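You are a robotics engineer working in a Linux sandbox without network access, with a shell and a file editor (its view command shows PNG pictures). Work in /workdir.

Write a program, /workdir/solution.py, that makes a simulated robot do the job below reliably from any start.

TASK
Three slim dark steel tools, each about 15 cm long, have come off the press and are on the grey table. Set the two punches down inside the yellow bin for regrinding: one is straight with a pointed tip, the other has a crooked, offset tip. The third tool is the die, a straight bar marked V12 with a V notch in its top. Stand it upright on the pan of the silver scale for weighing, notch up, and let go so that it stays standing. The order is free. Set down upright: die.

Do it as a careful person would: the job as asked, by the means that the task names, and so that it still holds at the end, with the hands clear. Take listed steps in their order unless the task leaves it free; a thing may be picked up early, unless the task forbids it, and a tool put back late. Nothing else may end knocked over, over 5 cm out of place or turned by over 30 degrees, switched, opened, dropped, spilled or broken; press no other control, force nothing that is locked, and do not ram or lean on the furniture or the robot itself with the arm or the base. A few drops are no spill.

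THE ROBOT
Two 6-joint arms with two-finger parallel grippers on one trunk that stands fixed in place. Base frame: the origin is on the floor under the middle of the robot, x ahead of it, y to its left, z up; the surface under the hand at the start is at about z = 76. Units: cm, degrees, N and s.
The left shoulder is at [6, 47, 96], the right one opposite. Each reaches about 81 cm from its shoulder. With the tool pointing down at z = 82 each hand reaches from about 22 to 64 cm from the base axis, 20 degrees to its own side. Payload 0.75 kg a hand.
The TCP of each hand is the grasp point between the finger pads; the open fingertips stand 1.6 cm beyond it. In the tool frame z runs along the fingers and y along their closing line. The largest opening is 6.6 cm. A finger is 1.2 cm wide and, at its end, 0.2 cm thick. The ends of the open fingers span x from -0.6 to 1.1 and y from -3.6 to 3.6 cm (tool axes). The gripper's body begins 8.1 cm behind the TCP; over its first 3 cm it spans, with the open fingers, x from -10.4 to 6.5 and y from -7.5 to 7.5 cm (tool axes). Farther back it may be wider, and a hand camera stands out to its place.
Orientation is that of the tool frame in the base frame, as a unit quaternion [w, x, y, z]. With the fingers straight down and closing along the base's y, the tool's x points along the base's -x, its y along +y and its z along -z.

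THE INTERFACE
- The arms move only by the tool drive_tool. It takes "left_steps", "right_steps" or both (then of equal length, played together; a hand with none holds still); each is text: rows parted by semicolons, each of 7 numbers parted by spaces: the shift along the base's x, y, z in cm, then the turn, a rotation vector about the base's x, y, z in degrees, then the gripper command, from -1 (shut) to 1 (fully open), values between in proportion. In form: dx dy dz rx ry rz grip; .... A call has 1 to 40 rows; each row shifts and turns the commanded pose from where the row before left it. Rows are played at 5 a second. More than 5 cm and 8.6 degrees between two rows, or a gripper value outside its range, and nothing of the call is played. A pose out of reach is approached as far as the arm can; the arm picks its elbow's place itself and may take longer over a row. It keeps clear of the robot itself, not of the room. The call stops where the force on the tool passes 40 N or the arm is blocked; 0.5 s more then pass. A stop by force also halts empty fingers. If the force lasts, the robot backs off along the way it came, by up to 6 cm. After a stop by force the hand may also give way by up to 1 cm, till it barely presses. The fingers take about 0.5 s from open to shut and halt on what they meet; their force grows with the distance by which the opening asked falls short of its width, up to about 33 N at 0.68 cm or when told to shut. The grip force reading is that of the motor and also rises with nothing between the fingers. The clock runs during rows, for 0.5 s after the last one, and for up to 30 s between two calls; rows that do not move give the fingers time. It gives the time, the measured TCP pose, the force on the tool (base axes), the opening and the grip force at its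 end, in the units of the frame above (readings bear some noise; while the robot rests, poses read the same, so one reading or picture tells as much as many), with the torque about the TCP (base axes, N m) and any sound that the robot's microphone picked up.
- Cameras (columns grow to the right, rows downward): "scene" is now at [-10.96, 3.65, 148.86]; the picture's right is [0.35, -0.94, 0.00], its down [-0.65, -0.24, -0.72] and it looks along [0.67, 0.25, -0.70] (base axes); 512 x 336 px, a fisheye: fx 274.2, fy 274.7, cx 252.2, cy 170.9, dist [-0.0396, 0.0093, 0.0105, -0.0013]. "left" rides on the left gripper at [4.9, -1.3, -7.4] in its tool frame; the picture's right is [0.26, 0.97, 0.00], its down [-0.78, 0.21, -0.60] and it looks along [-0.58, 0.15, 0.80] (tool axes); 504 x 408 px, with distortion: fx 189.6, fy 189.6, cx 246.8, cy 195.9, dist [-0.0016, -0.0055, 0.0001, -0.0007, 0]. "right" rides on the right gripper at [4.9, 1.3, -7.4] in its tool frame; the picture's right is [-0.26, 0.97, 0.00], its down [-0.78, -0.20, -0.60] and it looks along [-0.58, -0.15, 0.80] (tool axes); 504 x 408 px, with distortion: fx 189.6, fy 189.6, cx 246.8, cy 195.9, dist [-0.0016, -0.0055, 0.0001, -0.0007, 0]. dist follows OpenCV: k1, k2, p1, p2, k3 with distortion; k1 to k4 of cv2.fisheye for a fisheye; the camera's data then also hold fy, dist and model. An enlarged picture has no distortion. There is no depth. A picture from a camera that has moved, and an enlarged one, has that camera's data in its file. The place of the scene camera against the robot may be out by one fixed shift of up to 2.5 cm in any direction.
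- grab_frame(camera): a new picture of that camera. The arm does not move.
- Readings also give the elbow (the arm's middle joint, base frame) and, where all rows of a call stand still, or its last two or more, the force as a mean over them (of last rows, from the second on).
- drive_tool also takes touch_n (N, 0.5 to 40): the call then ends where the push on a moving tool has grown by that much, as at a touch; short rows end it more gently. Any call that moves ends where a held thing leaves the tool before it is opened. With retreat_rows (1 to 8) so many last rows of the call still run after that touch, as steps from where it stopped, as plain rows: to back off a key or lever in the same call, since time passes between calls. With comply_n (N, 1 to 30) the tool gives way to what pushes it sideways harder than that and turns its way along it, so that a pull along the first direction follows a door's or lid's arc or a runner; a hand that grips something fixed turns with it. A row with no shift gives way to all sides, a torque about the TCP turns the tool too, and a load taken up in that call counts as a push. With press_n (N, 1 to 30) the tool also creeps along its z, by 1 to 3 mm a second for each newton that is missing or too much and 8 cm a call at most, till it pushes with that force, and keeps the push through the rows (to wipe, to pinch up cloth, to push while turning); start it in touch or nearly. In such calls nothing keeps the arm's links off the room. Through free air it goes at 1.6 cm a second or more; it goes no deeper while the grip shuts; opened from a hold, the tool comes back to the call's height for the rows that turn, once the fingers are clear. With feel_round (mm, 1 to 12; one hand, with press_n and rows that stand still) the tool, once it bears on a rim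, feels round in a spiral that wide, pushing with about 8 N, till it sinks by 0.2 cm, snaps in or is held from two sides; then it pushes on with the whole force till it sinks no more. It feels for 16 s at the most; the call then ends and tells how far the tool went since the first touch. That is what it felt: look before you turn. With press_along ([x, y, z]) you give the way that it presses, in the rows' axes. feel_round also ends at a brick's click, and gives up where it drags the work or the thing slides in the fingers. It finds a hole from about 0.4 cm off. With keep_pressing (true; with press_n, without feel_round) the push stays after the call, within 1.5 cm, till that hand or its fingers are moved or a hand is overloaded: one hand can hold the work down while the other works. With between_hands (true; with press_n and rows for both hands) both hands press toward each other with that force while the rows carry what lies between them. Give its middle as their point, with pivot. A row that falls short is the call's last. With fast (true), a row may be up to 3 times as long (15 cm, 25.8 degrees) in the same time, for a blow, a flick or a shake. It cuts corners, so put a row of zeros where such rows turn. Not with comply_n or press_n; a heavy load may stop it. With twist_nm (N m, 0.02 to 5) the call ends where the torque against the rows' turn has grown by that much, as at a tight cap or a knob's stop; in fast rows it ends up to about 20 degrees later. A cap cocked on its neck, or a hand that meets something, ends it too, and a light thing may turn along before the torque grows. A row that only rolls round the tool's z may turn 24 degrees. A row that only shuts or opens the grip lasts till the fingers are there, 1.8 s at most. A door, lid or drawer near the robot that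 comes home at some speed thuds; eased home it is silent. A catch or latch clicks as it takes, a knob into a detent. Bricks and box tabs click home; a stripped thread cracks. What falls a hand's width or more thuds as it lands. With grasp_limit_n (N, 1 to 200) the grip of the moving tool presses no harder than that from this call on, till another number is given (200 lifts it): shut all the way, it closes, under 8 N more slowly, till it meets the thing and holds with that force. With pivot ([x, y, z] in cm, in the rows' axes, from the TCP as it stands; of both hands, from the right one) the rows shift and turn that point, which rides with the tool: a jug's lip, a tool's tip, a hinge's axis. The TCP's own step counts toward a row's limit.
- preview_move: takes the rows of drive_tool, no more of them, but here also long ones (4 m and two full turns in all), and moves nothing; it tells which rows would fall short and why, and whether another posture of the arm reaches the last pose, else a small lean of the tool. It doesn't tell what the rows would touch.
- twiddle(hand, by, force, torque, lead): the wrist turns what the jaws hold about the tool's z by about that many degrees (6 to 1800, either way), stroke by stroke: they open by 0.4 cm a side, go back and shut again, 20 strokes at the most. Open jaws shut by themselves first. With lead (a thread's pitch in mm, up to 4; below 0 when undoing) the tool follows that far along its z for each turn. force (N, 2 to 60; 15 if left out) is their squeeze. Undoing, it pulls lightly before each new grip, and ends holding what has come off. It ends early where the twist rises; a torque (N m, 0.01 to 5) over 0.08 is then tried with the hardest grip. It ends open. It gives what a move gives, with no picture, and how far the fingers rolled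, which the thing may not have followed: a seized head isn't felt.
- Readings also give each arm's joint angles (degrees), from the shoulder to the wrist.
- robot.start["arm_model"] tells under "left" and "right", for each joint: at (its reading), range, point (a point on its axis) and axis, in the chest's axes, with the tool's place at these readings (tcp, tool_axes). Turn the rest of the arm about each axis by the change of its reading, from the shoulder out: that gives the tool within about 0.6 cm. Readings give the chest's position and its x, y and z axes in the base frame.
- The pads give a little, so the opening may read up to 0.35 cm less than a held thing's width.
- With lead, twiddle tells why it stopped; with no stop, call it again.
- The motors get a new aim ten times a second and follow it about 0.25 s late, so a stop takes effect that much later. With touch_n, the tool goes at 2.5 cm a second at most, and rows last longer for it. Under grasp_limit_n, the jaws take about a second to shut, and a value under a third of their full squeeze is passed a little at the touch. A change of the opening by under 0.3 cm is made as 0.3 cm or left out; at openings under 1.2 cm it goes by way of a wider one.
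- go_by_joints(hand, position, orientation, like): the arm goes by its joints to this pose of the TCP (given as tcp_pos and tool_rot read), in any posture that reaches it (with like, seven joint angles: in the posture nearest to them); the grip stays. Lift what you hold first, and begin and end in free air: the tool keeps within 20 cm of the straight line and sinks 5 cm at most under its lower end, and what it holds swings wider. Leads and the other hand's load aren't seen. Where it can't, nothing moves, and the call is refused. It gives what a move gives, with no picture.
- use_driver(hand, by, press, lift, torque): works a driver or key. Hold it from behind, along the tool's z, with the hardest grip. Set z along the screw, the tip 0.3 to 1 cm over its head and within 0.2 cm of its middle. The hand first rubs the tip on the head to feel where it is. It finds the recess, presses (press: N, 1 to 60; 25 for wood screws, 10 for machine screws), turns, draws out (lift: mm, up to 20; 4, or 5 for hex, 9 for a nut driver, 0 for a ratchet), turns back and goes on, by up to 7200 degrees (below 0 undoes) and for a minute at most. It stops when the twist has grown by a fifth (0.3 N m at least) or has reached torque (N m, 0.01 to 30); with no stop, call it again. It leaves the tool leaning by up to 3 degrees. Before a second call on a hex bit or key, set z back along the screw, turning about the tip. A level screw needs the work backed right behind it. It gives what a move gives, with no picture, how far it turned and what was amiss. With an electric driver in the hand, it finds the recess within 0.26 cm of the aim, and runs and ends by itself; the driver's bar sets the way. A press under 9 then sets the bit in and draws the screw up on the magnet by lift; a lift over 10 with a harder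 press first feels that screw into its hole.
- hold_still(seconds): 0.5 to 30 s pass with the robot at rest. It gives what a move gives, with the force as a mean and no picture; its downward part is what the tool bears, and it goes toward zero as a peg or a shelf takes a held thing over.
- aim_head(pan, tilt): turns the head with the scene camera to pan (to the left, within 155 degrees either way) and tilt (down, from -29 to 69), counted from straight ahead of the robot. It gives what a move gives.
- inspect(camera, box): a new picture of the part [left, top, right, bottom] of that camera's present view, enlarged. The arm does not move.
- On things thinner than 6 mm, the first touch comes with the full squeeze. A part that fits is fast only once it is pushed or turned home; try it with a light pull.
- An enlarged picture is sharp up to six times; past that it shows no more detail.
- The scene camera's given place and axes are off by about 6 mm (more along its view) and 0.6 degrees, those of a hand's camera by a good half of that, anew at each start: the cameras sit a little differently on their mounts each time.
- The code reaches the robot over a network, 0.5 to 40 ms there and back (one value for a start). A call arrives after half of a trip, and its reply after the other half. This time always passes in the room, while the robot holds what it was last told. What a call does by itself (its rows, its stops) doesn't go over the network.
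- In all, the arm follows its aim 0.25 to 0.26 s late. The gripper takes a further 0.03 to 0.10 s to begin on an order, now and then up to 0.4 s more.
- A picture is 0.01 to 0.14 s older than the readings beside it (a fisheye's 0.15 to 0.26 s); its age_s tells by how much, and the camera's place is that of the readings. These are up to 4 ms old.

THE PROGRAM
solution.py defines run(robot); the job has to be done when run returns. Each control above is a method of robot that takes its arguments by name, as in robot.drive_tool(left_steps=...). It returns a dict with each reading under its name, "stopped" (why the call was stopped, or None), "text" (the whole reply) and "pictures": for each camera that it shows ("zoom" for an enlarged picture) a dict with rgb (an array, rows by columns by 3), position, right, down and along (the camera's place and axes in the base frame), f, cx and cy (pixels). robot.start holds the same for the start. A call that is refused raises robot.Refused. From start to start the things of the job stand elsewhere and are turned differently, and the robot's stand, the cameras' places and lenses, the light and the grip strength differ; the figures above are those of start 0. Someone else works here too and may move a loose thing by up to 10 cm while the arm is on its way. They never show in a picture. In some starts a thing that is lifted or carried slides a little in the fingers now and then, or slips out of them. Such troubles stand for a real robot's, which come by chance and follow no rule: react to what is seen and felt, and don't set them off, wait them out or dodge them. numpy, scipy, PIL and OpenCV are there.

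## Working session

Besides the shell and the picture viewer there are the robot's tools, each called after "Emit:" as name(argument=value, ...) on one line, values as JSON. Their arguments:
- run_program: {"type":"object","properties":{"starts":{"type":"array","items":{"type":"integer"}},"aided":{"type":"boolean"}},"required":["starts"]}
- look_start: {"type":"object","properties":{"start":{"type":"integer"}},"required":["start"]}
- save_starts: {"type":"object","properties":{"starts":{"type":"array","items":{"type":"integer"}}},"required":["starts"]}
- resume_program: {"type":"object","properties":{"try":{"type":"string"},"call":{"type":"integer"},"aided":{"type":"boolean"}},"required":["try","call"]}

Start 0 reads:
time_s: 0.0
left_tcp_pos: [27.43, 9.46, 107.12]
left_tool_rot: [-0.003, 0.001, 1.0, 0.004]
left_ft_force: [0.1, -0.4, 0.7]
left_torque: [0.01, -0.01, 0.0]
left_grip_width: 6.61
left_grip_force: 0.2
left_joint angles: [60.2, 15.3, 0.0, 67.6, 0.1, 97.7, 60.1]
left_elbow: [12.81, 35.09, 123.4]
right_tcp_pos: [26.34, -12.13, 107.15]
right_tool_rot: [-0.003, 0.0, 1.0, -0.005]
right_ft_force: [-0.6, 0.3, -0.4]
right_torque: [0.01, -0.02, -0.01]
right_grip_width: 6.61
right_grip_force: 0.0
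right_joint angles: [59.8, 9.2, 0.0, 76.1, 0.0, 95.4, 59.7]
right_elbow: [11.39, -37.79, 124.7]
chest position: [0.01, 0.02, 96.0]
chest axes: [[1.0, -0.0002, 0.0], [0.0002, 1.0, 0.0], [0.0, 0.0, 1.0]]
head pan, tilt: [20.5, 44.2]
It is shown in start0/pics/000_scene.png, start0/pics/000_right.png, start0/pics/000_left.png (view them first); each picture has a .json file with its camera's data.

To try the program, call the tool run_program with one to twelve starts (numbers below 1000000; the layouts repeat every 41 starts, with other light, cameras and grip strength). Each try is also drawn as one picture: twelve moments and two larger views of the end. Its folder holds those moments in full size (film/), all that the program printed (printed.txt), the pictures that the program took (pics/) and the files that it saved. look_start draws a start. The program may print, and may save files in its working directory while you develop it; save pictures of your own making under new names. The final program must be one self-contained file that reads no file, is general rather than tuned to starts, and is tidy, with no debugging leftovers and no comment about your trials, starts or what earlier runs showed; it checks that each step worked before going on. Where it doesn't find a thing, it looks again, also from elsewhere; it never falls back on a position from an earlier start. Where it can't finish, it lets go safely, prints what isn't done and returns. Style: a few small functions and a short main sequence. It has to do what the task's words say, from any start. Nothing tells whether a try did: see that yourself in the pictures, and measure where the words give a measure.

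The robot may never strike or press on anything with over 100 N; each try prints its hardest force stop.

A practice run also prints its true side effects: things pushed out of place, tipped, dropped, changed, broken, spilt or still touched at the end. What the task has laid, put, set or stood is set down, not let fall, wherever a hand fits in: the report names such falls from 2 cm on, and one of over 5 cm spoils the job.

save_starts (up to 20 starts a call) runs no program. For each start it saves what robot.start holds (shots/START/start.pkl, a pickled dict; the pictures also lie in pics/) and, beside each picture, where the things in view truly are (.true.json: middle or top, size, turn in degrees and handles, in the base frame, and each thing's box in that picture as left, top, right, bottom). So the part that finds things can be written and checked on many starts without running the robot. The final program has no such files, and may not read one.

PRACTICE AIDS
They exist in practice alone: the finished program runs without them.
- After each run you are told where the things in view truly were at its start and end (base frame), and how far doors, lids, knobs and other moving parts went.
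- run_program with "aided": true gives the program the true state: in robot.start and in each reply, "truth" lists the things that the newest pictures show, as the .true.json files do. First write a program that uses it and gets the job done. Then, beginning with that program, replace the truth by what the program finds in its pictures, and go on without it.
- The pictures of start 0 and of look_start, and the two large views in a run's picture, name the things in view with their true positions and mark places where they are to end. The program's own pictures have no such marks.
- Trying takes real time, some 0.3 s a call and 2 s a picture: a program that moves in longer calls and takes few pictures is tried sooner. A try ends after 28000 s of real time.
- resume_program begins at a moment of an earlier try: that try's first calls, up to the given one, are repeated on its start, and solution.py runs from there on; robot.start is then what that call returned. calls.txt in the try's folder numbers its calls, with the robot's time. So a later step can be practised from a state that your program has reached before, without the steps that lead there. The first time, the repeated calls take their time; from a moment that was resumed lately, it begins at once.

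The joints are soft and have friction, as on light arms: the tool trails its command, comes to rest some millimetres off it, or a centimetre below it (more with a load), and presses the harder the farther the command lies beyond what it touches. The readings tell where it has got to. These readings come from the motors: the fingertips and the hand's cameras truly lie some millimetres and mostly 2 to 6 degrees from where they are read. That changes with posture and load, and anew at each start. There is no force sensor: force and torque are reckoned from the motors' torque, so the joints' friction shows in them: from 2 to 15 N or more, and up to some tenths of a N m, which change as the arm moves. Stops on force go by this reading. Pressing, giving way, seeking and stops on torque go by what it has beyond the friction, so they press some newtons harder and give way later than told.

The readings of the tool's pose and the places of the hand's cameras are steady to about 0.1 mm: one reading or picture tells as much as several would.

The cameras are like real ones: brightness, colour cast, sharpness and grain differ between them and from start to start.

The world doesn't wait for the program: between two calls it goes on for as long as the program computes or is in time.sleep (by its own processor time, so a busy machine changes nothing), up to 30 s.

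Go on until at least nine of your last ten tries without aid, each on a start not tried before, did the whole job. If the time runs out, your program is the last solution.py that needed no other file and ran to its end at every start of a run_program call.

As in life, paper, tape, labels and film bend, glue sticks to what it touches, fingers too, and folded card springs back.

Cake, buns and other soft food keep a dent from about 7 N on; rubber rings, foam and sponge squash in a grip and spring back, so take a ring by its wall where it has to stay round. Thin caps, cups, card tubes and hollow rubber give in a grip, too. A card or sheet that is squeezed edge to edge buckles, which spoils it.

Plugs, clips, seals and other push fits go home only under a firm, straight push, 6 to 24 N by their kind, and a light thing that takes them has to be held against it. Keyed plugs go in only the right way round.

```bash
cd /workdir; ls -laR . | head -50; cat start0/pics/*.json; nproc; free -g; python3 -V; pip list 2>/dev/null
```

```text
.:
total 16
drwxr-xr-x  4 agent agent 4096 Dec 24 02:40 .
drwxr-xr-x 22 root  root  4096 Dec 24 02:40 ..
drwxr-xr-x  2 agent agent 4096 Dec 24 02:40 pics
drwxr-xr-x  3 agent agent 4096 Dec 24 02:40 start0

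./pics:
total 8
drwxr-xr-x 2 agent agent 4096 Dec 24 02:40 .
drwxr-xr-x 4 agent agent 4096 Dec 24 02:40 ..

./start0:
total 12
drwxr-xr-x 3 agent agent 4096 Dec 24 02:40 .
drwxr-xr-x 4 agent agent 4096 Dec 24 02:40 ..
drwxr-xr-x 2 agent agent 4096 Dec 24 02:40 pics

./start0/pics:
total 852
drwxr-xr-x 2 agent agent   4096 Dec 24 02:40 .
drwxr-xr-x 3 agent agent   4096 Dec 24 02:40 ..
-rw-r--r-- 1 agent agent    274 Jan  1  1970 000_left.json
-rw-r--r-- 1 agent agent 292257 Jan  1  1970 000_left.png
-rw-r--r-- 1 agent agent    279 Jan  1  1970 000_right.json
-rw-r--r-- 1 agent agent 275327 Jan  1  1970 000_right.png
-rw-r--r-- 1 agent agent    272 Jan  1  1970 000_scene.json
-rw-r--r-- 1 agent agent 276126 Jan  1  1970 000_scene.png
{"position": [22.53, 8.01, 114.51], "right": [-0.2534, 0.9673, 0.0096], "down": [0.7796, 0.1984, 0.5941], "along": [0.5728, 0.158, -0.8043], "f": 189.6, "cx": 246.8, "cy": 195.9, "fy": 189.6, "dist": [-0.0016, -0.0055, 0.0001, -0.0007, 0], "model": "radial", "age_s": 0.098}{"position": [21.49, -10.83, 114.58], "right": [0.2562, 0.9666, -0.0111], "down": [0.7787, -0.1996, 0.5948], "along": [0.5726, -0.1611, -0.8038], "f": 189.6, "cx": 246.8, "cy": 195.9, "fy": 189.6, "dist": [-0.0016, -0.0055, 0.0001, -0.0007, 0], "model": "radial", "age_s": 0.091}{"position": [-10.96, 3.65, 148.86], "right": [0.3508, -0.9365, 0.0], "down": [-0.6532, -0.2447, -0.7165], "along": [0.671, 0.2513, -0.6975], "f": 274.2, "cx": 252.2, "cy": 170.9, "fy": 274.7, "dist": [-0.0396, 0.0093, 0.0105, -0.0013], "model": "fisheye", "age_s": 0.204}2
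               total        used        free      shared  buff/cache   available
Mem:               3           0           3           0           0           3
Swap:              0           0           0
Python 3.13.15
```

View /workdir/start0/pics/000_scene.png

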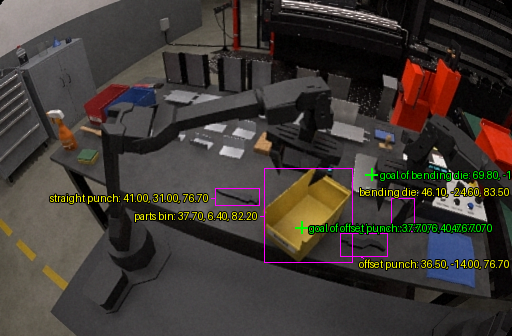

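View /workdir/start0/pics/000_left.png

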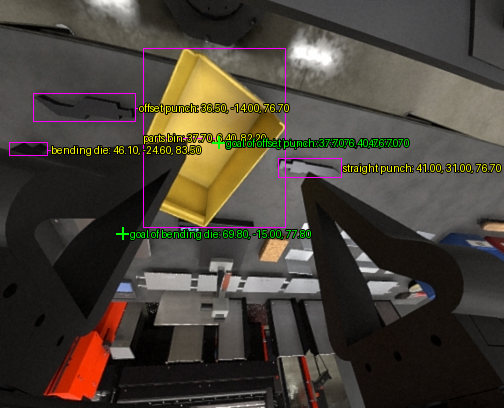

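View /workdir/start0/pics/000_right.png

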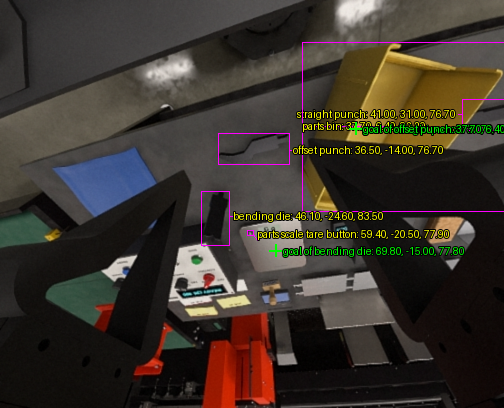

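Emit:
save_starts(starts=[0,1,2,3,4,5,6,7,8,9,10,11,12,13,14,15,16,17,18,19])

```text
shots/0: start.pkl, pics/000_scene.true.json, pics/000_right.true.json, pics/000_left.true.json
shots/1: start.pkl, pics/000_scene.true.json, pics/000_right.true.json, pics/000_left.true.json
shots/2: start.pkl, pics/000_scene.true.json, pics/000_right.true.json, pics/000_left.true.json
shots/3: start.pkl, pics/000_scene.true.json, pics/000_right.true.json, pics/000_left.true.json
shots/4: start.pkl, pics/000_scene.true.json, pics/000_right.true.json, pics/000_left.true.json
shots/5: start.pkl, pics/000_scene.true.json, pics/000_right.true.json, pics/000_left.true.json
shots/6: start.pkl, pics/000_scene.true.json, pics/000_right.true.json, pics/000_left.true.json
shots/7: start.pkl, pics/000_scene.true.json, pics/000_right.true.json, pics/000_left.true.json
shots/8: start.pkl, pics/000_scene.true.json, pics/000_right.true.json, pics/000_left.true.json
shots/9: start.pkl, pics/000_scene.true.json, pics/000_right.true.json, pics/000_left.true.json
shots/10: start.pkl, pics/000_scene.true.json, pics/000_right.true.json, pics/000_left.true.json
shots/11: start.pkl, pics/000_scene.true.json, pics/000_right.true.json, pics/000_left.true.json
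shots/12: start.pkl, pics/000_scene.true.json, pics/000_right.true.json, pics/000_left.true.json
shots/13: start.pkl, pics/000_scene.true.json, pics/000_right.true.json, pics/000_left.true.json
shots/14: start.pkl, pics/000_scene.true.json, pics/000_right.true.json, pics/000_left.true.json
shots/15: start.pkl, pics/000_scene.true.json, pics/000_right.true.json, pics/000_left.true.json
shots/16: start.pkl, pics/000_scene.true.json, pics/000_right.true.json, pics/000_left.true.json
shots/17: start.pkl, pics/000_scene.true.json, pics/000_right.true.json, pics/000_left.true.json
shots/18: start.pkl, pics/000_scene.true.json, pics/000_right.true.json, pics/000_left.true.json
shots/19: start.pkl, pics/000_scene.true.json, pics/000_right.true.json, pics/000_left.true.json
```

Emit:
look_start(start=1)

```text
time_s: 0.0
left_tcp_pos: [27.29, 9.95, 111.22]
left_tool_rot: [-0.003, 0.001, 1.0, 0.005]
left_ft_force: [0.6, 0.3, -0.1]
left_torque: [-0.02, -0.04, -0.02]
left_grip_width: 6.6
left_grip_force: 0.2
left_joint angles: [60.2, 16.1, 0.0, 58.3, 0.0, 106.2, 60.0]
left_elbow: [13.0, 34.81, 123.19]
right_tcp_pos: [26.98, -10.77, 109.66]
right_tool_rot: [-0.003, 0.001, 1.0, -0.005]
right_ft_force: [-0.1, 0.1, -0.3]
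right_torque: [0.03, 0.0, 0.0]
right_grip_width: 6.6
right_grip_force: 0.0
right_joint angles: [60.0, 13.3, 0.0, 65.6, 0.0, 101.8, 60.0]
right_elbow: [12.29, -36.0, 123.81]
chest position: [0.0, -0.02, 96.0]
chest axes: [[1.0, -0.0002, 0.0], [0.0002, 1.0, 0.0], [0.0, 0.0, 1.0]]
head pan, tilt: [-17.5, 54.2]
pictures: runs/002_start1/pics/000_scene.png, runs/002_start1/pics/000_right.png, runs/002_start1/pics/000_left.png
```

```bash
cd /workdir; cat shots/0/pics/000_scene.true.json; echo; cat shots/0/pics/000_right.true.json; echo; python3 -c "
import pickle
d=pickle.load(open('shots/0/start.pkl','rb'))
for k,v in d.items():
    if k=='pictures':
        for c,p in v.items(): print(c,{a:(b if a!='rgb' else b.shape) for a,b in p.items()})
    else: print(k,repr(v))
"; python3 -c "
import numpy,scipy,cv2,PIL;print(numpy.__version__,scipy.__version__,cv2.__version__,PIL.__version__)"; python3 -c "import matplotlib"; python3 -c "import torch"; python3 -c "import sklearn"; which gcc cc g++
```

```text
{"time_s": 0.0, "things": [{"name": "straight punch", "centre": [41.0, 31.0, 76.7], "size": [1.5, 2.8, 15.6], "yaw": -90.0, "tilt": 90, "foot_top_z": [76.0, 77.5], "box": [215, 188, 259, 205]}, {"name": "parts bin", "centre": [37.7, 6.4, 82.2], "size": [15.0, 23.5, 12.5], "yaw": -114.0, "tilt": 0, "foot_top_z": [76.0, 88.5], "handles": [[27.2, 11.0, 82.5]], "box": [264, 168, 352, 262]}, {"name": "offset punch", "centre": [36.5, -14.0, 76.7], "size": [1.5, 3.8, 15.0], "yaw": -171.0, "tilt": 90, "foot_top_z": [76.0, 77.5], "box": [340, 233, 387, 256]}, {"name": "bending die", "centre": [46.1, -24.6, 83.5], "size": [1.5, 4.0, 15.0], "yaw": 140.0, "tilt": 0, "foot_top_z": [76.0, 91.0], "box": [391, 198, 414, 231]}, {"name": "parts scale pan", "top": [69.8, -15.0, 77.8], "size": [14.6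, 14.0], "yaw": -90.0}, {"name": "parts scale tare button", "centre": [59.4, -20.5, 77.9], "handles": [[59.4, -20.5, 78.1]], "moves": "slides", "axis": [0.0, 0.0, -1.0], "now": -0.0, "shut_open": [0.0, 0.2]}]}
{"time_s": 0.0, "things": [{"name": "straight punch", "centre": [41.0, 31.0, 76.7], "size": [1.5, 2.8, 15.6], "yaw": -90.0, "tilt": 90, "foot_top_z": [76.0, 77.5], "box": [462, 99, 523, 130]}, {"name": "parts bin", "centre": [37.7, 6.4, 82.2], "size": [15.0, 23.5, 12.5], "yaw": -114.0, "tilt": 0, "foot_top_z": [76.0, 88.5], "handles": [[27.2, 11.0, 82.5]], "box": [302, 42, 506, 211]}, {"name": "offset punch", "centre": [36.5, -14.0, 76.7], "size": [1.5, 3.8, 15.0], "yaw": -171.0, "tilt": 90, "foot_top_z": [76.0, 77.5], "box": [218, 133, 289, 164]}, {"name": "bending die", "centre": [46.1, -24.6, 83.5], "size": [1.5, 4.0, 15.0], "yaw": 140.0, "tilt": 0, "foot_top_z": [76.0, 91.0], "box": [201, 191, 229, 245]}, {"name": "parts scale pan", "top": [69.8, -15.0, 77.8], "size": [14.6, 14.0], "yaw": -90.0}, {"name": "parts scale tare button", "centre": [59.4, -20.5, 77.9], "handles": [[59.4, -20.5, 78.1]], "moves": "slides", "axis": [0.0, 0.0, -1.0], "now": -0.0, "shut_open": [0.0, 0.2], "box": [247, 230, 253, 235]}]}
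stopped None
text 'time_s: 0.0\nleft_tcp_pos: [27.43, 9.46, 107.12]\nleft_tool_rot: [-0.003, 0.001, 1.0, 0.004]\nleft_ft_force: [0.1, -0.4, 0.7]\nleft_torque: [0.01, -0.01, 0.0]\nleft_grip_width: 6.61\nleft_grip_force: 0.2\nleft_joint angles: [60.2, 15.3, 0.0, 67.6, 0.1, 97.7, 60.1]\nleft_elbow: [12.81, 35.09, 123.4]\nright_tcp_pos: [26.34, -12.13, 107.15]\nright_tool_rot: [-0.003, 0.0, 1.0, -0.005]\nright_ft_force: [-0.6, 0.3, -0.4]\nright_torque: [0.01, -0.02, -0.01]\nright_grip_width: 6.61\nright_grip_force: 0.0\nright_joint angles: [59.8, 9.2, 0.0, 76.1, 0.0, 95.4, 59.7]\nright_elbow: [11.39, -37.79, 124.7]\nchest position: [0.01, 0.02, 96.0]\nchest axes: [[1.0, -0.0002, 0.0], [0.0002, 1.0, 0.0], [0.0, 0.0, 1.0]]\nhead pan, tilt: [20.5, 44.2]'
time_s 0.0
left_tcp_pos [27.43, 9.46, 107.12]
left_tool_rot [-0.003, 0.001, 1.0, 0.004]
left_ft_force [0.1, -0.4, 0.7]
left_torque [0.01, -0.01, 0.0]
left_grip_width 6.61
left_grip_force 0.2
left_joint angles [60.2, 15.3, 0.0, 67.6, 0.1, 97.7, 60.1]
left_elbow [12.81, 35.09, 123.4]
right_tcp_pos [26.34, -12.13, 107.15]
right_tool_rot [-0.003, 0.0, 1.0, -0.005]
right_ft_force [-0.6, 0.3, -0.4]
right_torque [0.01, -0.02, -0.01]
right_grip_width 6.61
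right_grip_force 0.0
right_joint angles [59.8, 9.2, 0.0, 76.1, 0.0, 95.4, 59.7]
right_elbow [11.39, -37.79, 124.7]
chest position [0.01, 0.02, 96.0]
chest axes [[1.0, -0.0002, 0.0], [0.0002, 1.0, 0.0], [0.0, 0.0, 1.0]]
head pan, tilt [20.5, 44.2]
scene {'position': array([-10.96,   3.65, 148.86]), 'right': array([ 0.3508, -0.9365,  0.    ]), 'down': array([-0.6532, -0.2447, -0.7165]), 'along': array([ 0.671 ,  0.2513, -0.6975]), 'f': 274.2, 'cx': 252.2, 'cy': 170.9, 'fy': 274.7, 'dist': array([-0.0396,  0.0093,  0.0105, -0.0013]), 'model': 'fisheye', 'age_s': 0.204, 'rgb': (336, 512, 3)}
right {'position': array([ 21.49, -10.83, 114.58]), 'right': array([ 0.2562,  0.9666, -0.0111]), 'down': array([ 0.7787, -0.1996,  0.5948]), 'along': array([ 0.5726, -0.1611, -0.8038]), 'f': 189.6, 'cx': 246.8, 'cy': 195.9, 'fy': 189.6, 'dist': array([-0.0016, -0.0055,  0.0001, -0.0007,  0.    ]), 'model': 'radial', 'age_s': 0.091, 'rgb': (408, 504, 3)}
left {'position': array([ 22.53,   8.01, 114.51]), 'right': array([-0.2534,  0.9673,  0.0096]), 'down': array([0.7796, 0.1984, 0.5941]), 'along': array([ 0.5728,  0.158 , -0.8043]), 'f': 189.6, 'cx': 246.8, 'cy': 195.9, 'fy': 189.6, 'dist': array([-0.0016, -0.0055,  0.0001, -0.0007,  0.    ]), 'model': 'radial', 'age_s': 0.098, 'rgb': (408, 504, 3)}
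arm_model {'left': {'at': [60.24, 15.3, 0.0, 67.57, 0.14, 97.75, 60.13], 'range': [[-175.0, 175.0], [-104.0, 70.0], [0.0, 0.0], [2.0, 178.0], [-175.0, 175.0], [-105.0, 126.0], [-175.0, 175.0]], 'point': [[6.0, 47.0, -4.8], [6.0, 47.0, 0.0], [6.0, 47.0, 0.0], [12.78, 35.14, 27.37], [22.63, 17.91, 29.85], [27.55, 9.3, 31.09], [27.48, 9.39, 20.62]], 'axis': [[0.0, 0.0, -1.0], [0.8681, 0.4963, 0.0], [0.0, 0.0, 0.0], [0.8681, 0.4963, 0.0], [-0.4925, 0.8614, -0.1242], [0.8683, 0.4961, -0.0024], [0.0074, -0.0081, 0.9999]], 'slides': [False, False, False, False, False, False, False], 'tcp': [27.41, 9.46, 11.12], 'tool_axes': [[-1.0, 0.0014, 0.0066], [0.0015, 1.0, 0.0081], [-0.0066, 0.0081, -0.9999]]}, 'right': {'at': [59.76, 9.25, 0.0, 76.08, 0.04, 95.4, 59.66], 'range': [[-175.0, 175.0], [-104.0, 70.0], [0.0, 0.0], [2.0, 178.0], [-175.0, 175.0], [-105.0, 126.0], [-175.0, 175.0]], 'point': [[6.0, -47.0, -4.81], [6.0, -47.0, 0.0], [6.0, -47.0, 0.0], [11.39, -37.76, 28.65], [21.43, -20.54, 30.28], [26.45, -11.93, 31.1], [26.38, -12.04, 20.62]], 'axis': [[0.0, 0.0, 1.0], [-0.8639, 0.5037, 0.0], [0.0, 0.0, 0.0], [-0.8639, 0.5037, 0.0], [0.502, 0.861, 0.0815], [-0.8639, 0.5036, 0.0006], [-0.0069, -0.0106, -0.9999]], 'slides': [False, False, False, False, False, False, False], 'tcp': [26.32, -12.14, 11.13], 'tool_axes': [[-1.0, -0.0009, 0.0061], [-0.0009, 0.9999, -0.0106], [-0.0061, -0.0106, -0.9999]]}}
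2.3.5 1.16.1 4.12.0 12.3.0Traceback (most recent call last):
  File "<string>", line 1, in <module>
    import matplotlib
ModuleNotFoundError: No module named 'matplotlib'
Traceback (most recent call last):
  File "<string>", line 1, in <module>
    import torch
ModuleNotFoundError: No module named 'torch'
Traceback (most recent call last):
  File "<string>", line 1, in <module>
    import sklearn
ModuleNotFoundError: No module named 'sklearn'
which: no gcc in (/usr/local/sbin:/usr/local/bin:/usr/sbin:/usr/bin:/sbin:/bin)
which: no cc in (/usr/local/sbin:/usr/local/bin:/usr/sbin:/usr/bin:/sbin:/bin)
which: no g++ in (/usr/local/sbin:/usr/local/bin:/usr/sbin:/usr/bin:/sbin:/bin)
```

Emit:
save_starts(starts=[20,21,22,23,24,25,26,27,28,29,30,31,32,33,34,35,36,37,38,39])

```text
shots/20: start.pkl, pics/000_scene.true.json, pics/000_right.true.json, pics/000_left.true.json
shots/21: start.pkl, pics/000_scene.true.json, pics/000_right.true.json, pics/000_left.true.json
shots/22: start.pkl, pics/000_scene.true.json, pics/000_right.true.json, pics/000_left.true.json
shots/23: start.pkl, pics/000_scene.true.json, pics/000_right.true.json, pics/000_left.true.json
shots/24: start.pkl, pics/000_scene.true.json, pics/000_right.true.json, pics/000_left.true.json
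shots/25: start.pkl, pics/000_scene.true.json, pics/000_right.true.json, pics/000_left.true.json
shots/26: start.pkl, pics/000_scene.true.json, pics/000_right.true.json, pics/000_left.true.json
shots/27: start.pkl, pics/000_scene.true.json, pics/000_right.true.json, pics/000_left.true.json
shots/28: start.pkl, pics/000_scene.true.json, pics/000_right.true.json, pics/000_left.true.json
shots/29: start.pkl, pics/000_scene.true.json, pics/000_right.true.json, pics/000_left.true.json
shots/30: start.pkl, pics/000_scene.true.json, pics/000_right.true.json, pics/000_left.true.json
shots/31: start.pkl, pics/000_scene.true.json, pics/000_right.true.json, pics/000_left.true.json
shots/32: start.pkl, pics/000_scene.true.json, pics/000_right.true.json, pics/000_left.true.json
shots/33: start.pkl, pics/000_scene.true.json, pics/000_right.true.json, pics/000_left.true.json
shots/34: start.pkl, pics/000_scene.true.json, pics/000_right.true.json, pics/000_left.true.json
shots/35: start.pkl, pics/000_scene.true.json, pics/000_right.true.json, pics/000_left.true.json
shots/36: start.pkl, pics/000_scene.true.json, pics/000_right.true.json, pics/000_left.true.json
shots/37: start.pkl, pics/000_scene.true.json, pics/000_right.true.json, pics/000_left.true.json
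shots/38: start.pkl, pics/000_scene.true.json, pics/000_right.true.json, pics/000_left.true.json
shots/39: start.pkl, pics/000_scene.true.json, pics/000_right.true.json, pics/000_left.true.json
```

```bash
cd /workdir; cat > tab.py <<'E'
import json,pickle,sys,glob
def truth(s):
    T={}
    for c in ('scene','left','right'):
        for t in json.load(open(f'shots/{s}/pics/000_{c}.true.json'))['things']:
            T.setdefault(t['name'],dict(t,vis=''))
            if 'box' in t: T[t['name']]['vis']+=c[0]
    return T
if __name__=='__main__':
  for s in range(40):
    T=truth(s); d=pickle.load(open(f'shots/{s}/start.pkl','rb'))
    o=f'{s:2d} '
    for n in ('straight punch','offset punch','bending die','parts bin'):
        t=T.get(n)
        if t: o+=f"| {n[:3]} {t['centre'][0]:5.1f} {t['centre'][1]:5.1f} {t['centre'][2]:4.1f} y{t['yaw']:5.0f} t{t['tilt']:3d} {t['vis']:3s}"
        else: o+='| '+n+' none'
    t=T.get('parts scale pan'); o+=f"| {t['top']} {t['yaw']}" if t else ''
    o+=f" {d['head pan, tilt'] if 'head pan, tilt' in d else d['text'].split('tilt:')[1]}"
    print(o)
  print()
  for s in range(40):
    T=truth(s)
    print(s,[ (n[:9],t.get('size')) for n,t in T.items()],T['parts bin']['foot_top_z'])
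E
python3 tab.py
```

```text
 0 | str  41.0  31.0 76.7 y  -90 t 90 slr| off  36.5 -14.0 76.7 y -171 t 90 slr| ben  46.1 -24.6 83.5 y  140 t  0 slr| par  37.7   6.4 82.2 y -114 t  0 slr| [69.8, -15.0, 77.8] -90.0 [20.5, 44.2]
 1 | str  36.0  31.0 76.7 y  -90 t 90 slr| off  31.5 -14.0 76.7 y -171 t 90 slr| ben  37.8 -25.3 83.5 y  141 t  0 slr| par  43.4   9.7 82.2 y    2 t  0 slr| [64.8, -15.0, 77.8] -90.0 [-17.5, 54.2]
 2 | str  36.0  31.0 76.7 y  -90 t 90 slr| off  31.5 -14.0 76.7 y -171 t 90 slr| ben  39.7 -20.4 83.5 y -133 t  0 slr| par  32.6   8.6 82.2 y -106 t  0 slr| [64.8, -15.0, 77.8] -90.0 [16.7, 47.6]
 3 | str  36.0  31.0 76.7 y  -90 t 90 sl | off  31.5 -14.0 76.7 y -171 t 90 slr| ben  39.3 -24.3 83.5 y   11 t  0 slr| par  35.3   8.6 82.2 y  -96 t  0 slr| [64.8, -15.0, 77.8] -90.0 [-1.0, 40.1]
 4 | str  36.0  31.0 76.7 y  -90 t 90 slr| off  31.5 -14.0 76.7 y -171 t 90 slr| ben  42.7 -15.5 83.5 y  123 t  0 slr| par  34.2   9.9 82.2 y    3 t  0 slr| [64.8, -15.0, 77.8] -90.0 [27.6, 68.8]
 5 | str  36.0  31.0 76.7 y  -90 t 90 slr| off  31.5 -14.0 76.7 y -171 t 90 slr| ben  40.0 -13.6 83.5 y  -28 t  0 slr| par  35.1   7.2 82.2 y   -2 t  0 slr| [64.8, -15.0, 77.8] -90.0 [26.4, 59.7]
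 6 | str  36.0  26.0 76.7 y  -90 t 90 sl | off  31.5 -19.0 76.7 y -171 t 90 slr| ben  44.4 -23.7 83.5 y  -20 t  0 slr| par  33.7   1.3 82.2 y  104 t  0 slr| [64.8, -20.0, 77.8] -90.0 [16.4, 49.7]
 7 | str  36.0  31.0 76.7 y  -90 t 90 slr| off  31.5 -14.0 76.7 y -171 t 90 slr| ben  36.6 -15.9 83.5 y  143 t  0 slr| par  35.5   6.9 82.2 y  111 t  0 slr| [64.8, -15.0, 77.8] -90.0 [14.5, 43.2]
 8 | str  36.0  36.0 76.7 y  -90 t 90 slr| off  31.5  -9.0 76.7 y -171 t 90 slr| ben  35.5 -22.5 83.5 y -100 t  0 slr| par  32.3  13.2 82.2 y  -13 t  0 slr| [64.8, -10.0, 77.8] -90.0 [-5.5, 68.4]
 9 | str  36.0  31.0 76.7 y  -90 t 90 slr| off  31.5 -14.0 76.7 y -171 t 90 slr| ben  45.6 -28.6 83.5 y  -21 t  0 slr| par  34.8   5.2 82.2 y  -96 t  0 slr| [64.8, -15.0, 77.8] -90.0 [23.1, 66.1]
10 | str  36.0  31.0 76.7 y  -90 t 90 slr| off  31.5 -14.0 76.7 y -171 t 90 slr| ben  42.3 -16.0 83.5 y  105 t  0 slr| par  34.5  13.1 82.2 y  -88 t  0 slr| [64.8, -15.0, 77.8] -90.0 [15.7, 44.9]
11 | str  36.0  26.0 76.7 y  -90 t 90 sl | off  31.5 -19.0 76.7 y -171 t 90 slr| ben  44.3 -20.0 83.5 y -164 t  0 slr| par  36.0   5.9 82.2 y  101 t  0 slr| [64.8, -20.0, 77.8] -90.0 [3.4, 40.2]
12 | str  36.0  36.0 76.7 y  -90 t 90 slr| off  31.5  -9.0 76.7 y -171 t 90 slr| ben  37.9  -6.0 83.5 y -140 t  0 slr| par  38.4  13.5 82.2 y -104 t  0 slr| [64.8, -10.0, 77.8] -90.0 [2.6, 33.4]
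13 | str  36.0  31.0 76.7 y  -90 t 90 slr| off  31.5 -14.0 76.7 y -171 t 90 slr| ben  46.1 -19.7 83.5 y    0 t  0 slr| par  41.8   7.8 82.2 y   -8 t  0 slr| [64.8, -15.0, 77.8] -90.0 [28.3, 58.7]
14 | str  36.0  36.0 76.7 y  -90 t 90 slr| off  31.5  -9.0 76.7 y -171 t 90 slr| ben  46.9 -12.5 83.5 y  -61 t  0 slr| par  35.1  12.4 82.2 y   70 t  0 slr| [64.8, -10.0, 77.8] -90.0 [-16.0, 65.0]
15 | str  36.0  36.0 76.7 y  -90 t 90 slr| off  31.5  -9.0 76.7 y -171 t 90 slr| ben  46.5 -17.8 83.5 y  161 t  0 slr| par  39.9  12.8 82.2 y  -97 t  0 slr| [64.8, -10.0, 77.8] -90.0 [1.0, 32.4]
16 | str  36.0  26.0 76.7 y  -90 t 90 sl | off  31.5 -19.0 76.7 y -171 t 90 slr| ben  39.7 -32.9 83.5 y -116 t  0 slr| par  29.5   2.5 82.2 y    5 t  0 slr| [64.8, -20.0, 77.8] -90.0 [17.0, 42.6]
17 | str  41.0  31.0 76.7 y  -90 t 90 slr| off  36.5 -14.0 76.7 y -171 t 90 slr| ben  48.7 -15.4 83.5 y   16 t  0 slr| par  46.6   8.3 82.2 y   95 t  0 slr| [69.8, -15.0, 77.8] -90.0 [27.5, 50.2]
18 | str  36.0  36.0 76.7 y  -90 t 90 slr| off  31.5  -9.0 76.7 y -171 t 90 slr| ben  37.1  -6.2 83.5 y  -89 t  0 slr| par  35.9  12.3 82.2 y  174 t  0 slr| [64.8, -10.0, 77.8] -90.0 [0.7, 60.7]
19 | str  36.0  31.0 76.7 y  -90 t 90 slr| off  31.5 -14.0 76.7 y -171 t 90 slr| ben  42.3 -10.0 83.5 y   33 t  0 sr | par  30.9   3.0 82.2 y  -93 t  0 slr| [64.8, -15.0, 77.8] -90.0 [8.9, 67.0]
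20 | str  36.0  31.0 76.7 y  -90 t 90 slr| off  31.5 -14.0 76.7 y -171 t 90 slr| ben  47.0 -23.5 83.5 y  143 t  0 sr | par  32.5   6.0 82.2 y   83 t  0 slr| [64.8, -15.0, 77.8] -90.0 [20.0, 49.8]
21 | str  41.0  31.0 76.7 y  -90 t 90 slr| off  36.5 -14.0 76.7 y -171 t 90 slr| ben  48.8 -21.2 83.5 y  -90 t  0 sr | par  40.1   7.2 82.2 y  174 t  0 slr| [69.8, -15.0, 77.8] -90.0 [24.7, 67.7]
22 | str  36.0  36.0 76.7 y  -90 t 90 slr| off  31.5  -9.0 76.7 y -171 t 90 slr| ben  29.6 -21.7 83.5 y  146 t  0 slr| par  31.4   9.3 82.2 y   81 t  0 slr| [64.8, -10.0, 77.8] -90.0 [-0.3, 35.7]
23 | str  36.0  31.0 76.7 y  -90 t 90 sl | off  31.5 -14.0 76.7 y -171 t 90 slr| ben  39.2 -18.9 83.5 y    3 t  0 slr| par  38.4   8.8 82.2 y    4 t  0 slr| [64.8, -15.0, 77.8] -90.0 [-16.5, 60.5]
24 | str  36.0  31.0 76.7 y  -90 t 90 slr| off  31.5 -14.0 76.7 y -171 t 90 slr| ben  28.2 -28.6 83.5 y   79 t  0 slr| par  38.0   4.7 82.2 y  -79 t  0 slr| [64.8, -15.0, 77.8] -90.0 [11.3, 41.1]
25 | str  36.0  36.0 76.7 y  -90 t 90 slr| off  31.5  -9.0 76.7 y -171 t 90 slr| ben  42.6 -14.3 83.5 y -175 t  0 slr| par  38.3  13.4 82.2 y   90 t  0 slr| [64.8, -10.0, 77.8] -90.0 [4.3, 30.5]
26 | str  36.0  36.0 76.7 y  -90 t 90 slr| off  31.5  -9.0 76.7 y -171 t 90 slr| ben  44.8  -7.7 83.5 y   60 t  0 slr| par  31.4  12.5 82.2 y    4 t  0 slr| [64.8, -10.0, 77.8] -90.0 [1.2, 68.8]
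27 | str  36.0  26.0 76.7 y  -90 t 90 slr| off  31.5 -19.0 76.7 y -171 t 90 slr| ben  44.9 -25.0 83.5 y  106 t  0 slr| par  35.4   4.8 82.2 y   86 t  0 slr| [64.8, -20.0, 77.8] -90.0 [9.9, 68.8]
28 | str  36.0  31.0 76.7 y  -90 t 90 slr| off  31.5 -14.0 76.7 y -171 t 90 slr| ben  25.9 -26.0 83.5 y -149 t  0 slr| par  36.3   5.7 82.2 y   85 t  0 slr| [64.8, -15.0, 77.8] -90.0 [-5.9, 41.8]
29 | str  36.0  31.0 76.7 y  -90 t 90 sl | off  31.5 -14.0 76.7 y -171 t 90 slr| ben  45.0 -11.8 83.5 y  168 t  0 sr | par  35.5   8.4 82.2 y   66 t  0 slr| [64.8, -15.0, 77.8] -90.0 [-17.8, 68.6]
30 | str  36.0  36.0 76.7 y  -90 t 90 sl | off  31.5  -9.0 76.7 y -171 t 90 slr| ben  37.8 -14.4 83.5 y  -14 t  0 slr| par  31.8  17.1 82.2 y  100 t  0 slr| [64.8, -10.0, 77.8] -90.0 [37.0, 68.8]
31 | str  36.0  31.0 76.7 y  -90 t 90 sl | off  31.5 -14.0 76.7 y -171 t 90 slr| ben  44.8 -28.3 83.5 y  -30 t  0 slr| par  33.1  14.3 82.2 y  -90 t  0 slr| [64.8, -15.0, 77.8] -90.0 [17.3, 51.6]
32 | str  36.0  36.0 76.7 y  -90 t 90 sl | off  31.5  -9.0 76.7 y -171 t 90 slr| ben  36.4 -21.7 83.5 y -106 t  0 slr| par  39.8  10.2 82.2 y   79 t  0 slr| [64.8, -10.0, 77.8] -90.0 [25.2, 68.8]
33 | str  36.0  36.0 76.7 y  -90 t 90 slr| off  31.5  -9.0 76.7 y -171 t 90 slr| ben  44.1 -20.4 83.5 y   65 t  0 slr| par  32.1  14.7 82.2 y  179 t  0 slr| [64.8, -10.0, 77.8] -90.0 [21.1, 33.5]
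34 | str  36.0  31.0 76.7 y  -90 t 90 slr| off  31.5 -14.0 76.7 y -171 t 90 slr| ben  46.3 -13.3 83.5 y -144 t  0 sr | par  40.0  11.1 82.2 y   74 t  0 slr| [64.8, -15.0, 77.8] -90.0 [29.2, 68.8]
35 | str  36.0  31.0 76.7 y  -90 t 90 slr| off  31.5 -14.0 76.7 y -171 t 90 slr| ben  25.7 -21.5 83.5 y -124 t  0 slr| par  36.4   6.8 82.2 y  107 t  0 slr| [64.8, -15.0, 77.8] -90.0 [19.0, 68.8]
36 | str  41.0  31.0 76.7 y  -90 t 90 sl | off  36.5 -14.0 76.7 y -171 t 90 slr| ben  39.8 -28.2 83.5 y  -91 t  0 slr| par  37.8  13.9 82.2 y  -91 t  0 slr| [69.8, -15.0, 77.8] -90.0 [-13.3, 66.8]
37 | str  36.0  31.0 76.7 y  -90 t 90 slr| off  31.5 -14.0 76.7 y -171 t 90 slr| ben  39.0 -11.4 83.5 y  146 t  0 slr| par  38.5   9.4 82.2 y   58 t  0 slr| [64.8, -15.0, 77.8] -90.0 [2.0, 46.1]
38 | str  36.0  31.0 76.7 y  -90 t 90 slr| off  31.5 -14.0 76.7 y -171 t 90 slr| ben  38.1 -21.8 83.5 y   62 t  0 slr| par  32.5  11.0 82.2 y -107 t  0 slr| [64.8, -15.0, 77.8] -90.0 [-14.9, 46.2]
39 | str  36.0  26.0 76.7 y  -90 t 90 slr| off  31.5 -19.0 76.7 y -171 t 90 slr| ben  41.5 -14.2 83.5 y    6 t  0 slr| par  38.2   3.2 82.2 y  127 t  0 slr| [64.8, -20.0, 77.8] -90.0 [-5.0, 31.6]

0 [('straight ', [1.5, 2.8, 15.6]), ('parts bin', [15.0, 23.5, 12.5]), ('offset pu', [1.5, 3.8, 15.0]), ('bending d', [1.5, 4.0, 15.0]), ('parts sca', [14.6, 14.0]), ('parts sca', None)] [76.0, 88.5]
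1 [('straight ', [1.5, 2.8, 15.6]), ('parts bin', [15.0, 23.5, 12.5]), ('offset pu', [1.5, 3.8, 15.0]), ('bending d', [1.5, 4.0, 15.0]), ('parts sca', [14.6, 14.0]), ('parts sca', None), ('bend key', None)] [76.0, 88.5]
2 [('straight ', [1.5, 2.8, 15.6]), ('parts bin', [15.0, 23.5, 12.5]), ('offset pu', [1.5, 3.8, 15.0]), ('bending d', [1.5, 4.0, 15.0]), ('parts sca', [14.6, 14.0]), ('parts sca', None), ('bend key', None)] [76.0, 88.5]
3 [('straight ', [1.5, 2.8, 15.6]), ('parts bin', [15.0, 23.5, 12.5]), ('offset pu', [1.5, 3.8, 15.0]), ('bending d', [1.5, 4.0, 15.0]), ('parts sca', [14.6, 14.0]), ('bend key', None), ('parts sca', None), ('control s', None), ('parts sca', [17.0, 22.0, 1.8]), ('microfibr', None)] [76.0, 88.5]
4 [('straight ', [1.5, 2.8, 15.6]), ('parts bin', [15.0, 23.5, 12.5]), ('offset pu', [1.5, 3.8, 15.0]), ('bending d', [1.5, 4.0, 15.0]), ('parts sca', [14.6, 14.0]), ('gauge sli', None), ('parts sca', None), ('bend key', None)] [76.0, 88.5]
5 [('straight ', [1.5, 2.8, 15.6]), ('parts bin', [15.0, 23.5, 12.5]), ('offset pu', [1.5, 3.8, 15.0]), ('bending d', [1.5, 4.0, 15.0]), ('parts sca', [14.6, 14.0]), ('parts sca', None), ('gauge sli', None), ('bend key', None)] [76.0, 88.5]
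6 [('straight ', [1.5, 2.8, 15.6]), ('parts bin', [15.0, 23.5, 12.5]), ('offset pu', [1.5, 3.8, 15.0]), ('bending d', [1.5, 4.0, 15.0]), ('parts sca', [14.6, 14.0]), ('bend key', None), ('parts sca', None), ('belt run ', None), ('control s', None), ('parts sca', [17.0, 22.0, 1.8]), ('belt stop', None), ('angle dia', None), ('microfibr', None)] [76.0, 88.5]
7 [('straight ', [1.5, 2.8, 15.6]), ('parts bin', [15.0, 23.5, 12.5]), ('offset pu', [1.5, 3.8, 15.0]), ('bending d', [1.5, 4.0, 15.0]), ('parts sca', [14.6, 14.0]), ('parts sca', None), ('bend key', None)] [76.0, 88.5]
8 [('straight ', [1.5, 2.8, 15.6]), ('parts bin', [15.0, 23.5, 12.5]), ('offset pu', [1.5, 3.8, 15.0]), ('bending d', [1.5, 4.0, 15.0]), ('parts sca', [14.6, 14.0]), ('parts sca', None), ('bend key', None), ('gauge sli', None)] [76.0, 88.5]
9 [('straight ', [1.5, 2.8, 15.6]), ('parts bin', [15.0, 23.5, 12.5]), ('offset pu', [1.5, 3.8, 15.0]), ('bending d', [1.5, 4.0, 15.0]), ('parts sca', [14.6, 14.0]), ('parts sca', None)] [76.0, 88.5]
10 [('straight ', [1.5, 2.8, 15.6]), ('parts bin', [15.0, 23.5, 12.5]), ('offset pu', [1.5, 3.8, 15.0]), ('bending d', [1.5, 4.0, 15.0]), ('parts sca', [14.6, 14.0]), ('parts sca', None)] [76.0, 88.5]
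11 [('straight ', [1.5, 2.8, 15.6]), ('parts bin', [15.0, 23.5, 12.5]), ('offset pu', [1.5, 3.8, 15.0]), ('bending d', [1.5, 4.0, 15.0]), ('parts sca', [14.6, 14.0]), ('bend key', None), ('parts sca', None), ('belt run ', None), ('control s', None), ('parts sca', [17.0, 22.0, 1.8]), ('angle dia', None), ('microfibr', None)] [76.0, 88.5]
12 [('straight ', [1.5, 2.8, 15.6]), ('parts bin', [15.0, 23.5, 12.5]), ('offset pu', [1.5, 3.8, 15.0]), ('bending d', [1.5, 4.0, 15.0]), ('parts sca', [14.6, 14.0]), ('parts sca', None), ('bend key', None)] [76.0, 88.5]
13 [('straight ', [1.5, 2.8, 15.6]), ('parts bin', [15.0, 23.5, 12.5]), ('offset pu', [1.5, 3.8, 15.0]), ('bending d', [1.5, 4.0, 15.0]), ('parts sca', [14.6, 14.0]), ('bend key', None)] [76.0, 88.5]
14 [('straight ', [1.5, 2.8, 15.6]), ('parts bin', [15.0, 23.5, 12.5]), ('offset pu', [1.5, 3.8, 15.0]), ('bending d', [1.5, 4.0, 15.0]), ('parts sca', [14.6, 14.0]), ('bend key', None), ('gauge sli', None)] [76.0, 88.5]
15 [('straight ', [1.5, 2.8, 15.6]), ('parts bin', [15.0, 23.5, 12.5]), ('offset pu', [1.5, 3.8, 15.0]), ('bending d', [1.5, 4.0, 15.0]), ('parts sca', [14.6, 14.0]), ('parts sca', None)] [76.0, 88.5]
16 [('straight ', [1.5, 2.8, 15.6]), ('parts bin', [15.0, 23.5, 12.5]), ('offset pu', [1.5, 3.8, 15.0]), ('bending d', [1.5, 4.0, 15.0]), ('parts sca', [14.6, 14.0]), ('bend key', None), ('parts sca', None), ('belt run ', None), ('control s', None), ('parts sca', [17.0, 22.0, 1.8]), ('belt stop', None), ('angle dia', None), ('gauge sli', None), ('microfibr', None)] [76.0, 88.5]
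17 [('straight ', [1.5, 2.8, 15.6]), ('parts bin', [15.0, 23.5, 12.5]), ('offset pu', [1.5, 3.8, 15.0]), ('bending d', [1.5, 4.0, 15.0]), ('parts sca', [14.6, 14.0])] [76.0, 88.5]
18 [('straight ', [1.5, 2.8, 15.6]), ('parts bin', [15.0, 23.5, 12.5]), ('offset pu', [1.5, 3.8, 15.0]), ('bending d', [1.5, 4.0, 15.0]), ('parts sca', [14.6, 14.0]), ('parts sca', None), ('bend key', None)] [76.0, 88.5]
19 [('straight ', [1.5, 2.8, 15.6]), ('parts bin', [15.0, 23.5, 12.5]), ('offset pu', [1.5, 3.8, 15.0]), ('bending d', [1.5, 4.0, 15.0]), ('parts sca', [14.6, 14.0]), ('parts sca', None), ('bend key', None)] [76.0, 88.5]
20 [('straight ', [1.5, 2.8, 15.6]), ('parts bin', [15.0, 23.5, 12.5]), ('offset pu', [1.5, 3.8, 15.0]), ('bending d', [1.5, 4.0, 15.0]), ('parts sca', [14.6, 14.0]), ('parts sca', None), ('bend key', None)] [76.0, 88.5]
21 [('straight ', [1.5, 2.8, 15.6]), ('parts bin', [15.0, 23.5, 12.5]), ('offset pu', [1.5, 3.8, 15.0]), ('bending d', [1.5, 4.0, 15.0]), ('parts sca', [14.6, 14.0]), ('bend key', None), ('parts sca', None), ('belt run ', None)] [76.0, 88.5]
22 [('straight ', [1.5, 2.8, 15.6]), ('parts bin', [15.0, 23.5, 12.5]), ('offset pu', [1.5, 3.8, 15.0]), ('bending d', [1.5, 4.0, 15.0]), ('parts sca', [14.6, 14.0]), ('gauge sli', None), ('parts sca', None), ('bend key', None)] [76.0, 88.5]
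23 [('straight ', [1.5, 2.8, 15.6]), ('parts bin', [15.0, 23.5, 12.5]), ('offset pu', [1.5, 3.8, 15.0]), ('bending d', [1.5, 4.0, 15.0]), ('parts sca', [14.6, 14.0]), ('parts sca', None), ('bend key', None)] [76.0, 88.5]
24 [('straight ', [1.5, 2.8, 15.6]), ('parts bin', [15.0, 23.5, 12.5]), ('offset pu', [1.5, 3.8, 15.0]), ('bending d', [1.5, 4.0, 15.0]), ('parts sca', [14.6, 14.0]), ('parts sca', None)] [76.0, 88.5]
25 [('straight ', [1.5, 2.8, 15.6]), ('parts bin', [15.0, 23.5, 12.5]), ('offset pu', [1.5, 3.8, 15.0]), ('bending d', [1.5, 4.0, 15.0]), ('parts sca', [14.6, 14.0]), ('bend key', None), ('gauge sli', None)] [76.0, 88.5]
26 [('straight ', [1.5, 2.8, 15.6]), ('parts bin', [15.0, 23.5, 12.5]), ('offset pu', [1.5, 3.8, 15.0]), ('bending d', [1.5, 4.0, 15.0]), ('parts sca', [14.6, 14.0]), ('gauge sli', None), ('parts sca', None), ('bend key', None)] [76.0, 88.5]
27 [('straight ', [1.5, 2.8, 15.6]), ('parts bin', [15.0, 23.5, 12.5]), ('offset pu', [1.5, 3.8, 15.0]), ('bending d', [1.5, 4.0, 15.0]), ('parts sca', [14.6, 14.0]), ('parts sca', None), ('bend key', None)] [76.0, 88.5]
28 [('straight ', [1.5, 2.8, 15.6]), ('parts bin', [15.0, 23.5, 12.5]), ('offset pu', [1.5, 3.8, 15.0]), ('bending d', [1.5, 4.0, 15.0]), ('parts sca', [14.6, 14.0]), ('bend key', None), ('parts sca', None)] [76.0, 88.5]
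29 [('straight ', [1.5, 2.8, 15.6]), ('parts bin', [15.0, 23.5, 12.5]), ('offset pu', [1.5, 3.8, 15.0]), ('bending d', [1.5, 4.0, 15.0]), ('parts sca', [14.6, 14.0]), ('parts sca', None), ('bend key', None)] [76.0, 88.5]
30 [('straight ', [1.5, 2.8, 15.6]), ('parts bin', [15.0, 23.5, 12.5]), ('offset pu', [1.5, 3.8, 15.0]), ('bending d', [1.5, 4.0, 15.0]), ('parts sca', [14.6, 14.0]), ('parts sca', None), ('bend key', None), ('gauge sli', None), ('belt run ', None)] [76.0, 88.5]
31 [('straight ', [1.5, 2.8, 15.6]), ('parts bin', [15.0, 23.5, 12.5]), ('offset pu', [1.5, 3.8, 15.0]), ('bending d', [1.5, 4.0, 15.0]), ('parts sca', [14.6, 14.0]), ('parts sca', None), ('bend key', None)] [76.0, 88.5]
32 [('straight ', [1.5, 2.8, 15.6]), ('parts bin', [15.0, 23.5, 12.5]), ('offset pu', [1.5, 3.8, 15.0]), ('bending d', [1.5, 4.0, 15.0]), ('parts sca', [14.6, 14.0]), ('parts sca', None), ('bend key', None), ('belt run ', None)] [76.0, 88.5]
33 [('straight ', [1.5, 2.8, 15.6]), ('parts bin', [15.0, 23.5, 12.5]), ('offset pu', [1.5, 3.8, 15.0]), ('bending d', [1.5, 4.0, 15.0]), ('parts sca', [14.6, 14.0]), ('parts sca', None), ('bend key', None)] [76.0, 88.5]
34 [('straight ', [1.5, 2.8, 15.6]), ('parts bin', [15.0, 23.5, 12.5]), ('offset pu', [1.5, 3.8, 15.0]), ('bending d', [1.5, 4.0, 15.0]), ('parts sca', [14.6, 14.0]), ('parts sca', None), ('bend key', None)] [76.0, 88.5]
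35 [('straight ', [1.5, 2.8, 15.6]), ('parts bin', [15.0, 23.5, 12.5]), ('offset pu', [1.5, 3.8, 15.0]), ('bending d', [1.5, 4.0, 15.0]), ('parts sca', [14.6, 14.0]), ('parts sca', None), ('bend key', None)] [76.0, 88.5]
36 [('straight ', [1.5, 2.8, 15.6]), ('parts bin', [15.0, 23.5, 12.5]), ('offset pu', [1.5, 3.8, 15.0]), ('bending d', [1.5, 4.0, 15.0]), ('parts sca', [14.6, 14.0]), ('parts sca', None), ('bend key', None), ('belt run ', None)] [76.0, 88.5]
37 [('straight ', [1.5, 2.8, 15.6]), ('parts bin', [15.0, 23.5, 12.5]), ('offset pu', [1.5, 3.8, 15.0]), ('bending d', [1.5, 4.0, 15.0]), ('parts sca', [14.6, 14.0]), ('parts sca', None), ('gauge sli', None)] [76.0, 88.5]
38 [('straight ', [1.5, 2.8, 15.6]), ('parts bin', [15.0, 23.5, 12.5]), ('offset pu', [1.5, 3.8, 15.0]), ('bending d', [1.5, 4.0, 15.0]), ('parts sca', [14.6, 14.0]), ('parts sca', None)] [76.0, 88.5]
39 [('straight ', [1.5, 2.8, 15.6]), ('parts bin', [15.0, 23.5, 12.5]), ('offset pu', [1.5, 3.8, 15.0]), ('bending d', [1.5, 4.0, 15.0]), ('parts sca', [14.6, 14.0]), ('bend key', None), ('parts sca', None)] [76.0, 88.5]
```

```bash
cd /workdir; mkdir -p v; cat > mont.py <<'E'
import cv2,numpy as np,sys
def mont(ims,cols,name,scale=1):
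    h=max(i.shape[0] for i in ims); w=max(i.shape[1] for i in ims)
    rows=(len(ims)+cols-1)//cols
    M=np.zeros((rows*h,cols*w,3),np.uint8)
    for k,i in enumerate(ims):
        if i.ndim==2: i=cv2.cvtColor(i,cv2.COLOR_GRAY2BGR)
        M[k//cols*h:k//cols*h+i.shape[0],k%cols*w:k%cols*w+i.shape[1]]=i
    if scale!=1: M=cv2.resize(M,None,fx=scale,fy=scale,interpolation=cv2.INTER_CUBIC if scale>1 else cv2.INTER_AREA)
    cv2.imwrite(name,M)
E
python3 -c "
from mont import *
mont([cv2.imread(f'shots/{s}/pics/000_scene.png') for s in range(1,10)],3,'v/a.png')
mont([cv2.imread(f'shots/{s}/pics/000_{c}.png') for s in (3,5,6) for c in ('right','left')],2,'v/b.png')
"
```

```text
(no output)
```

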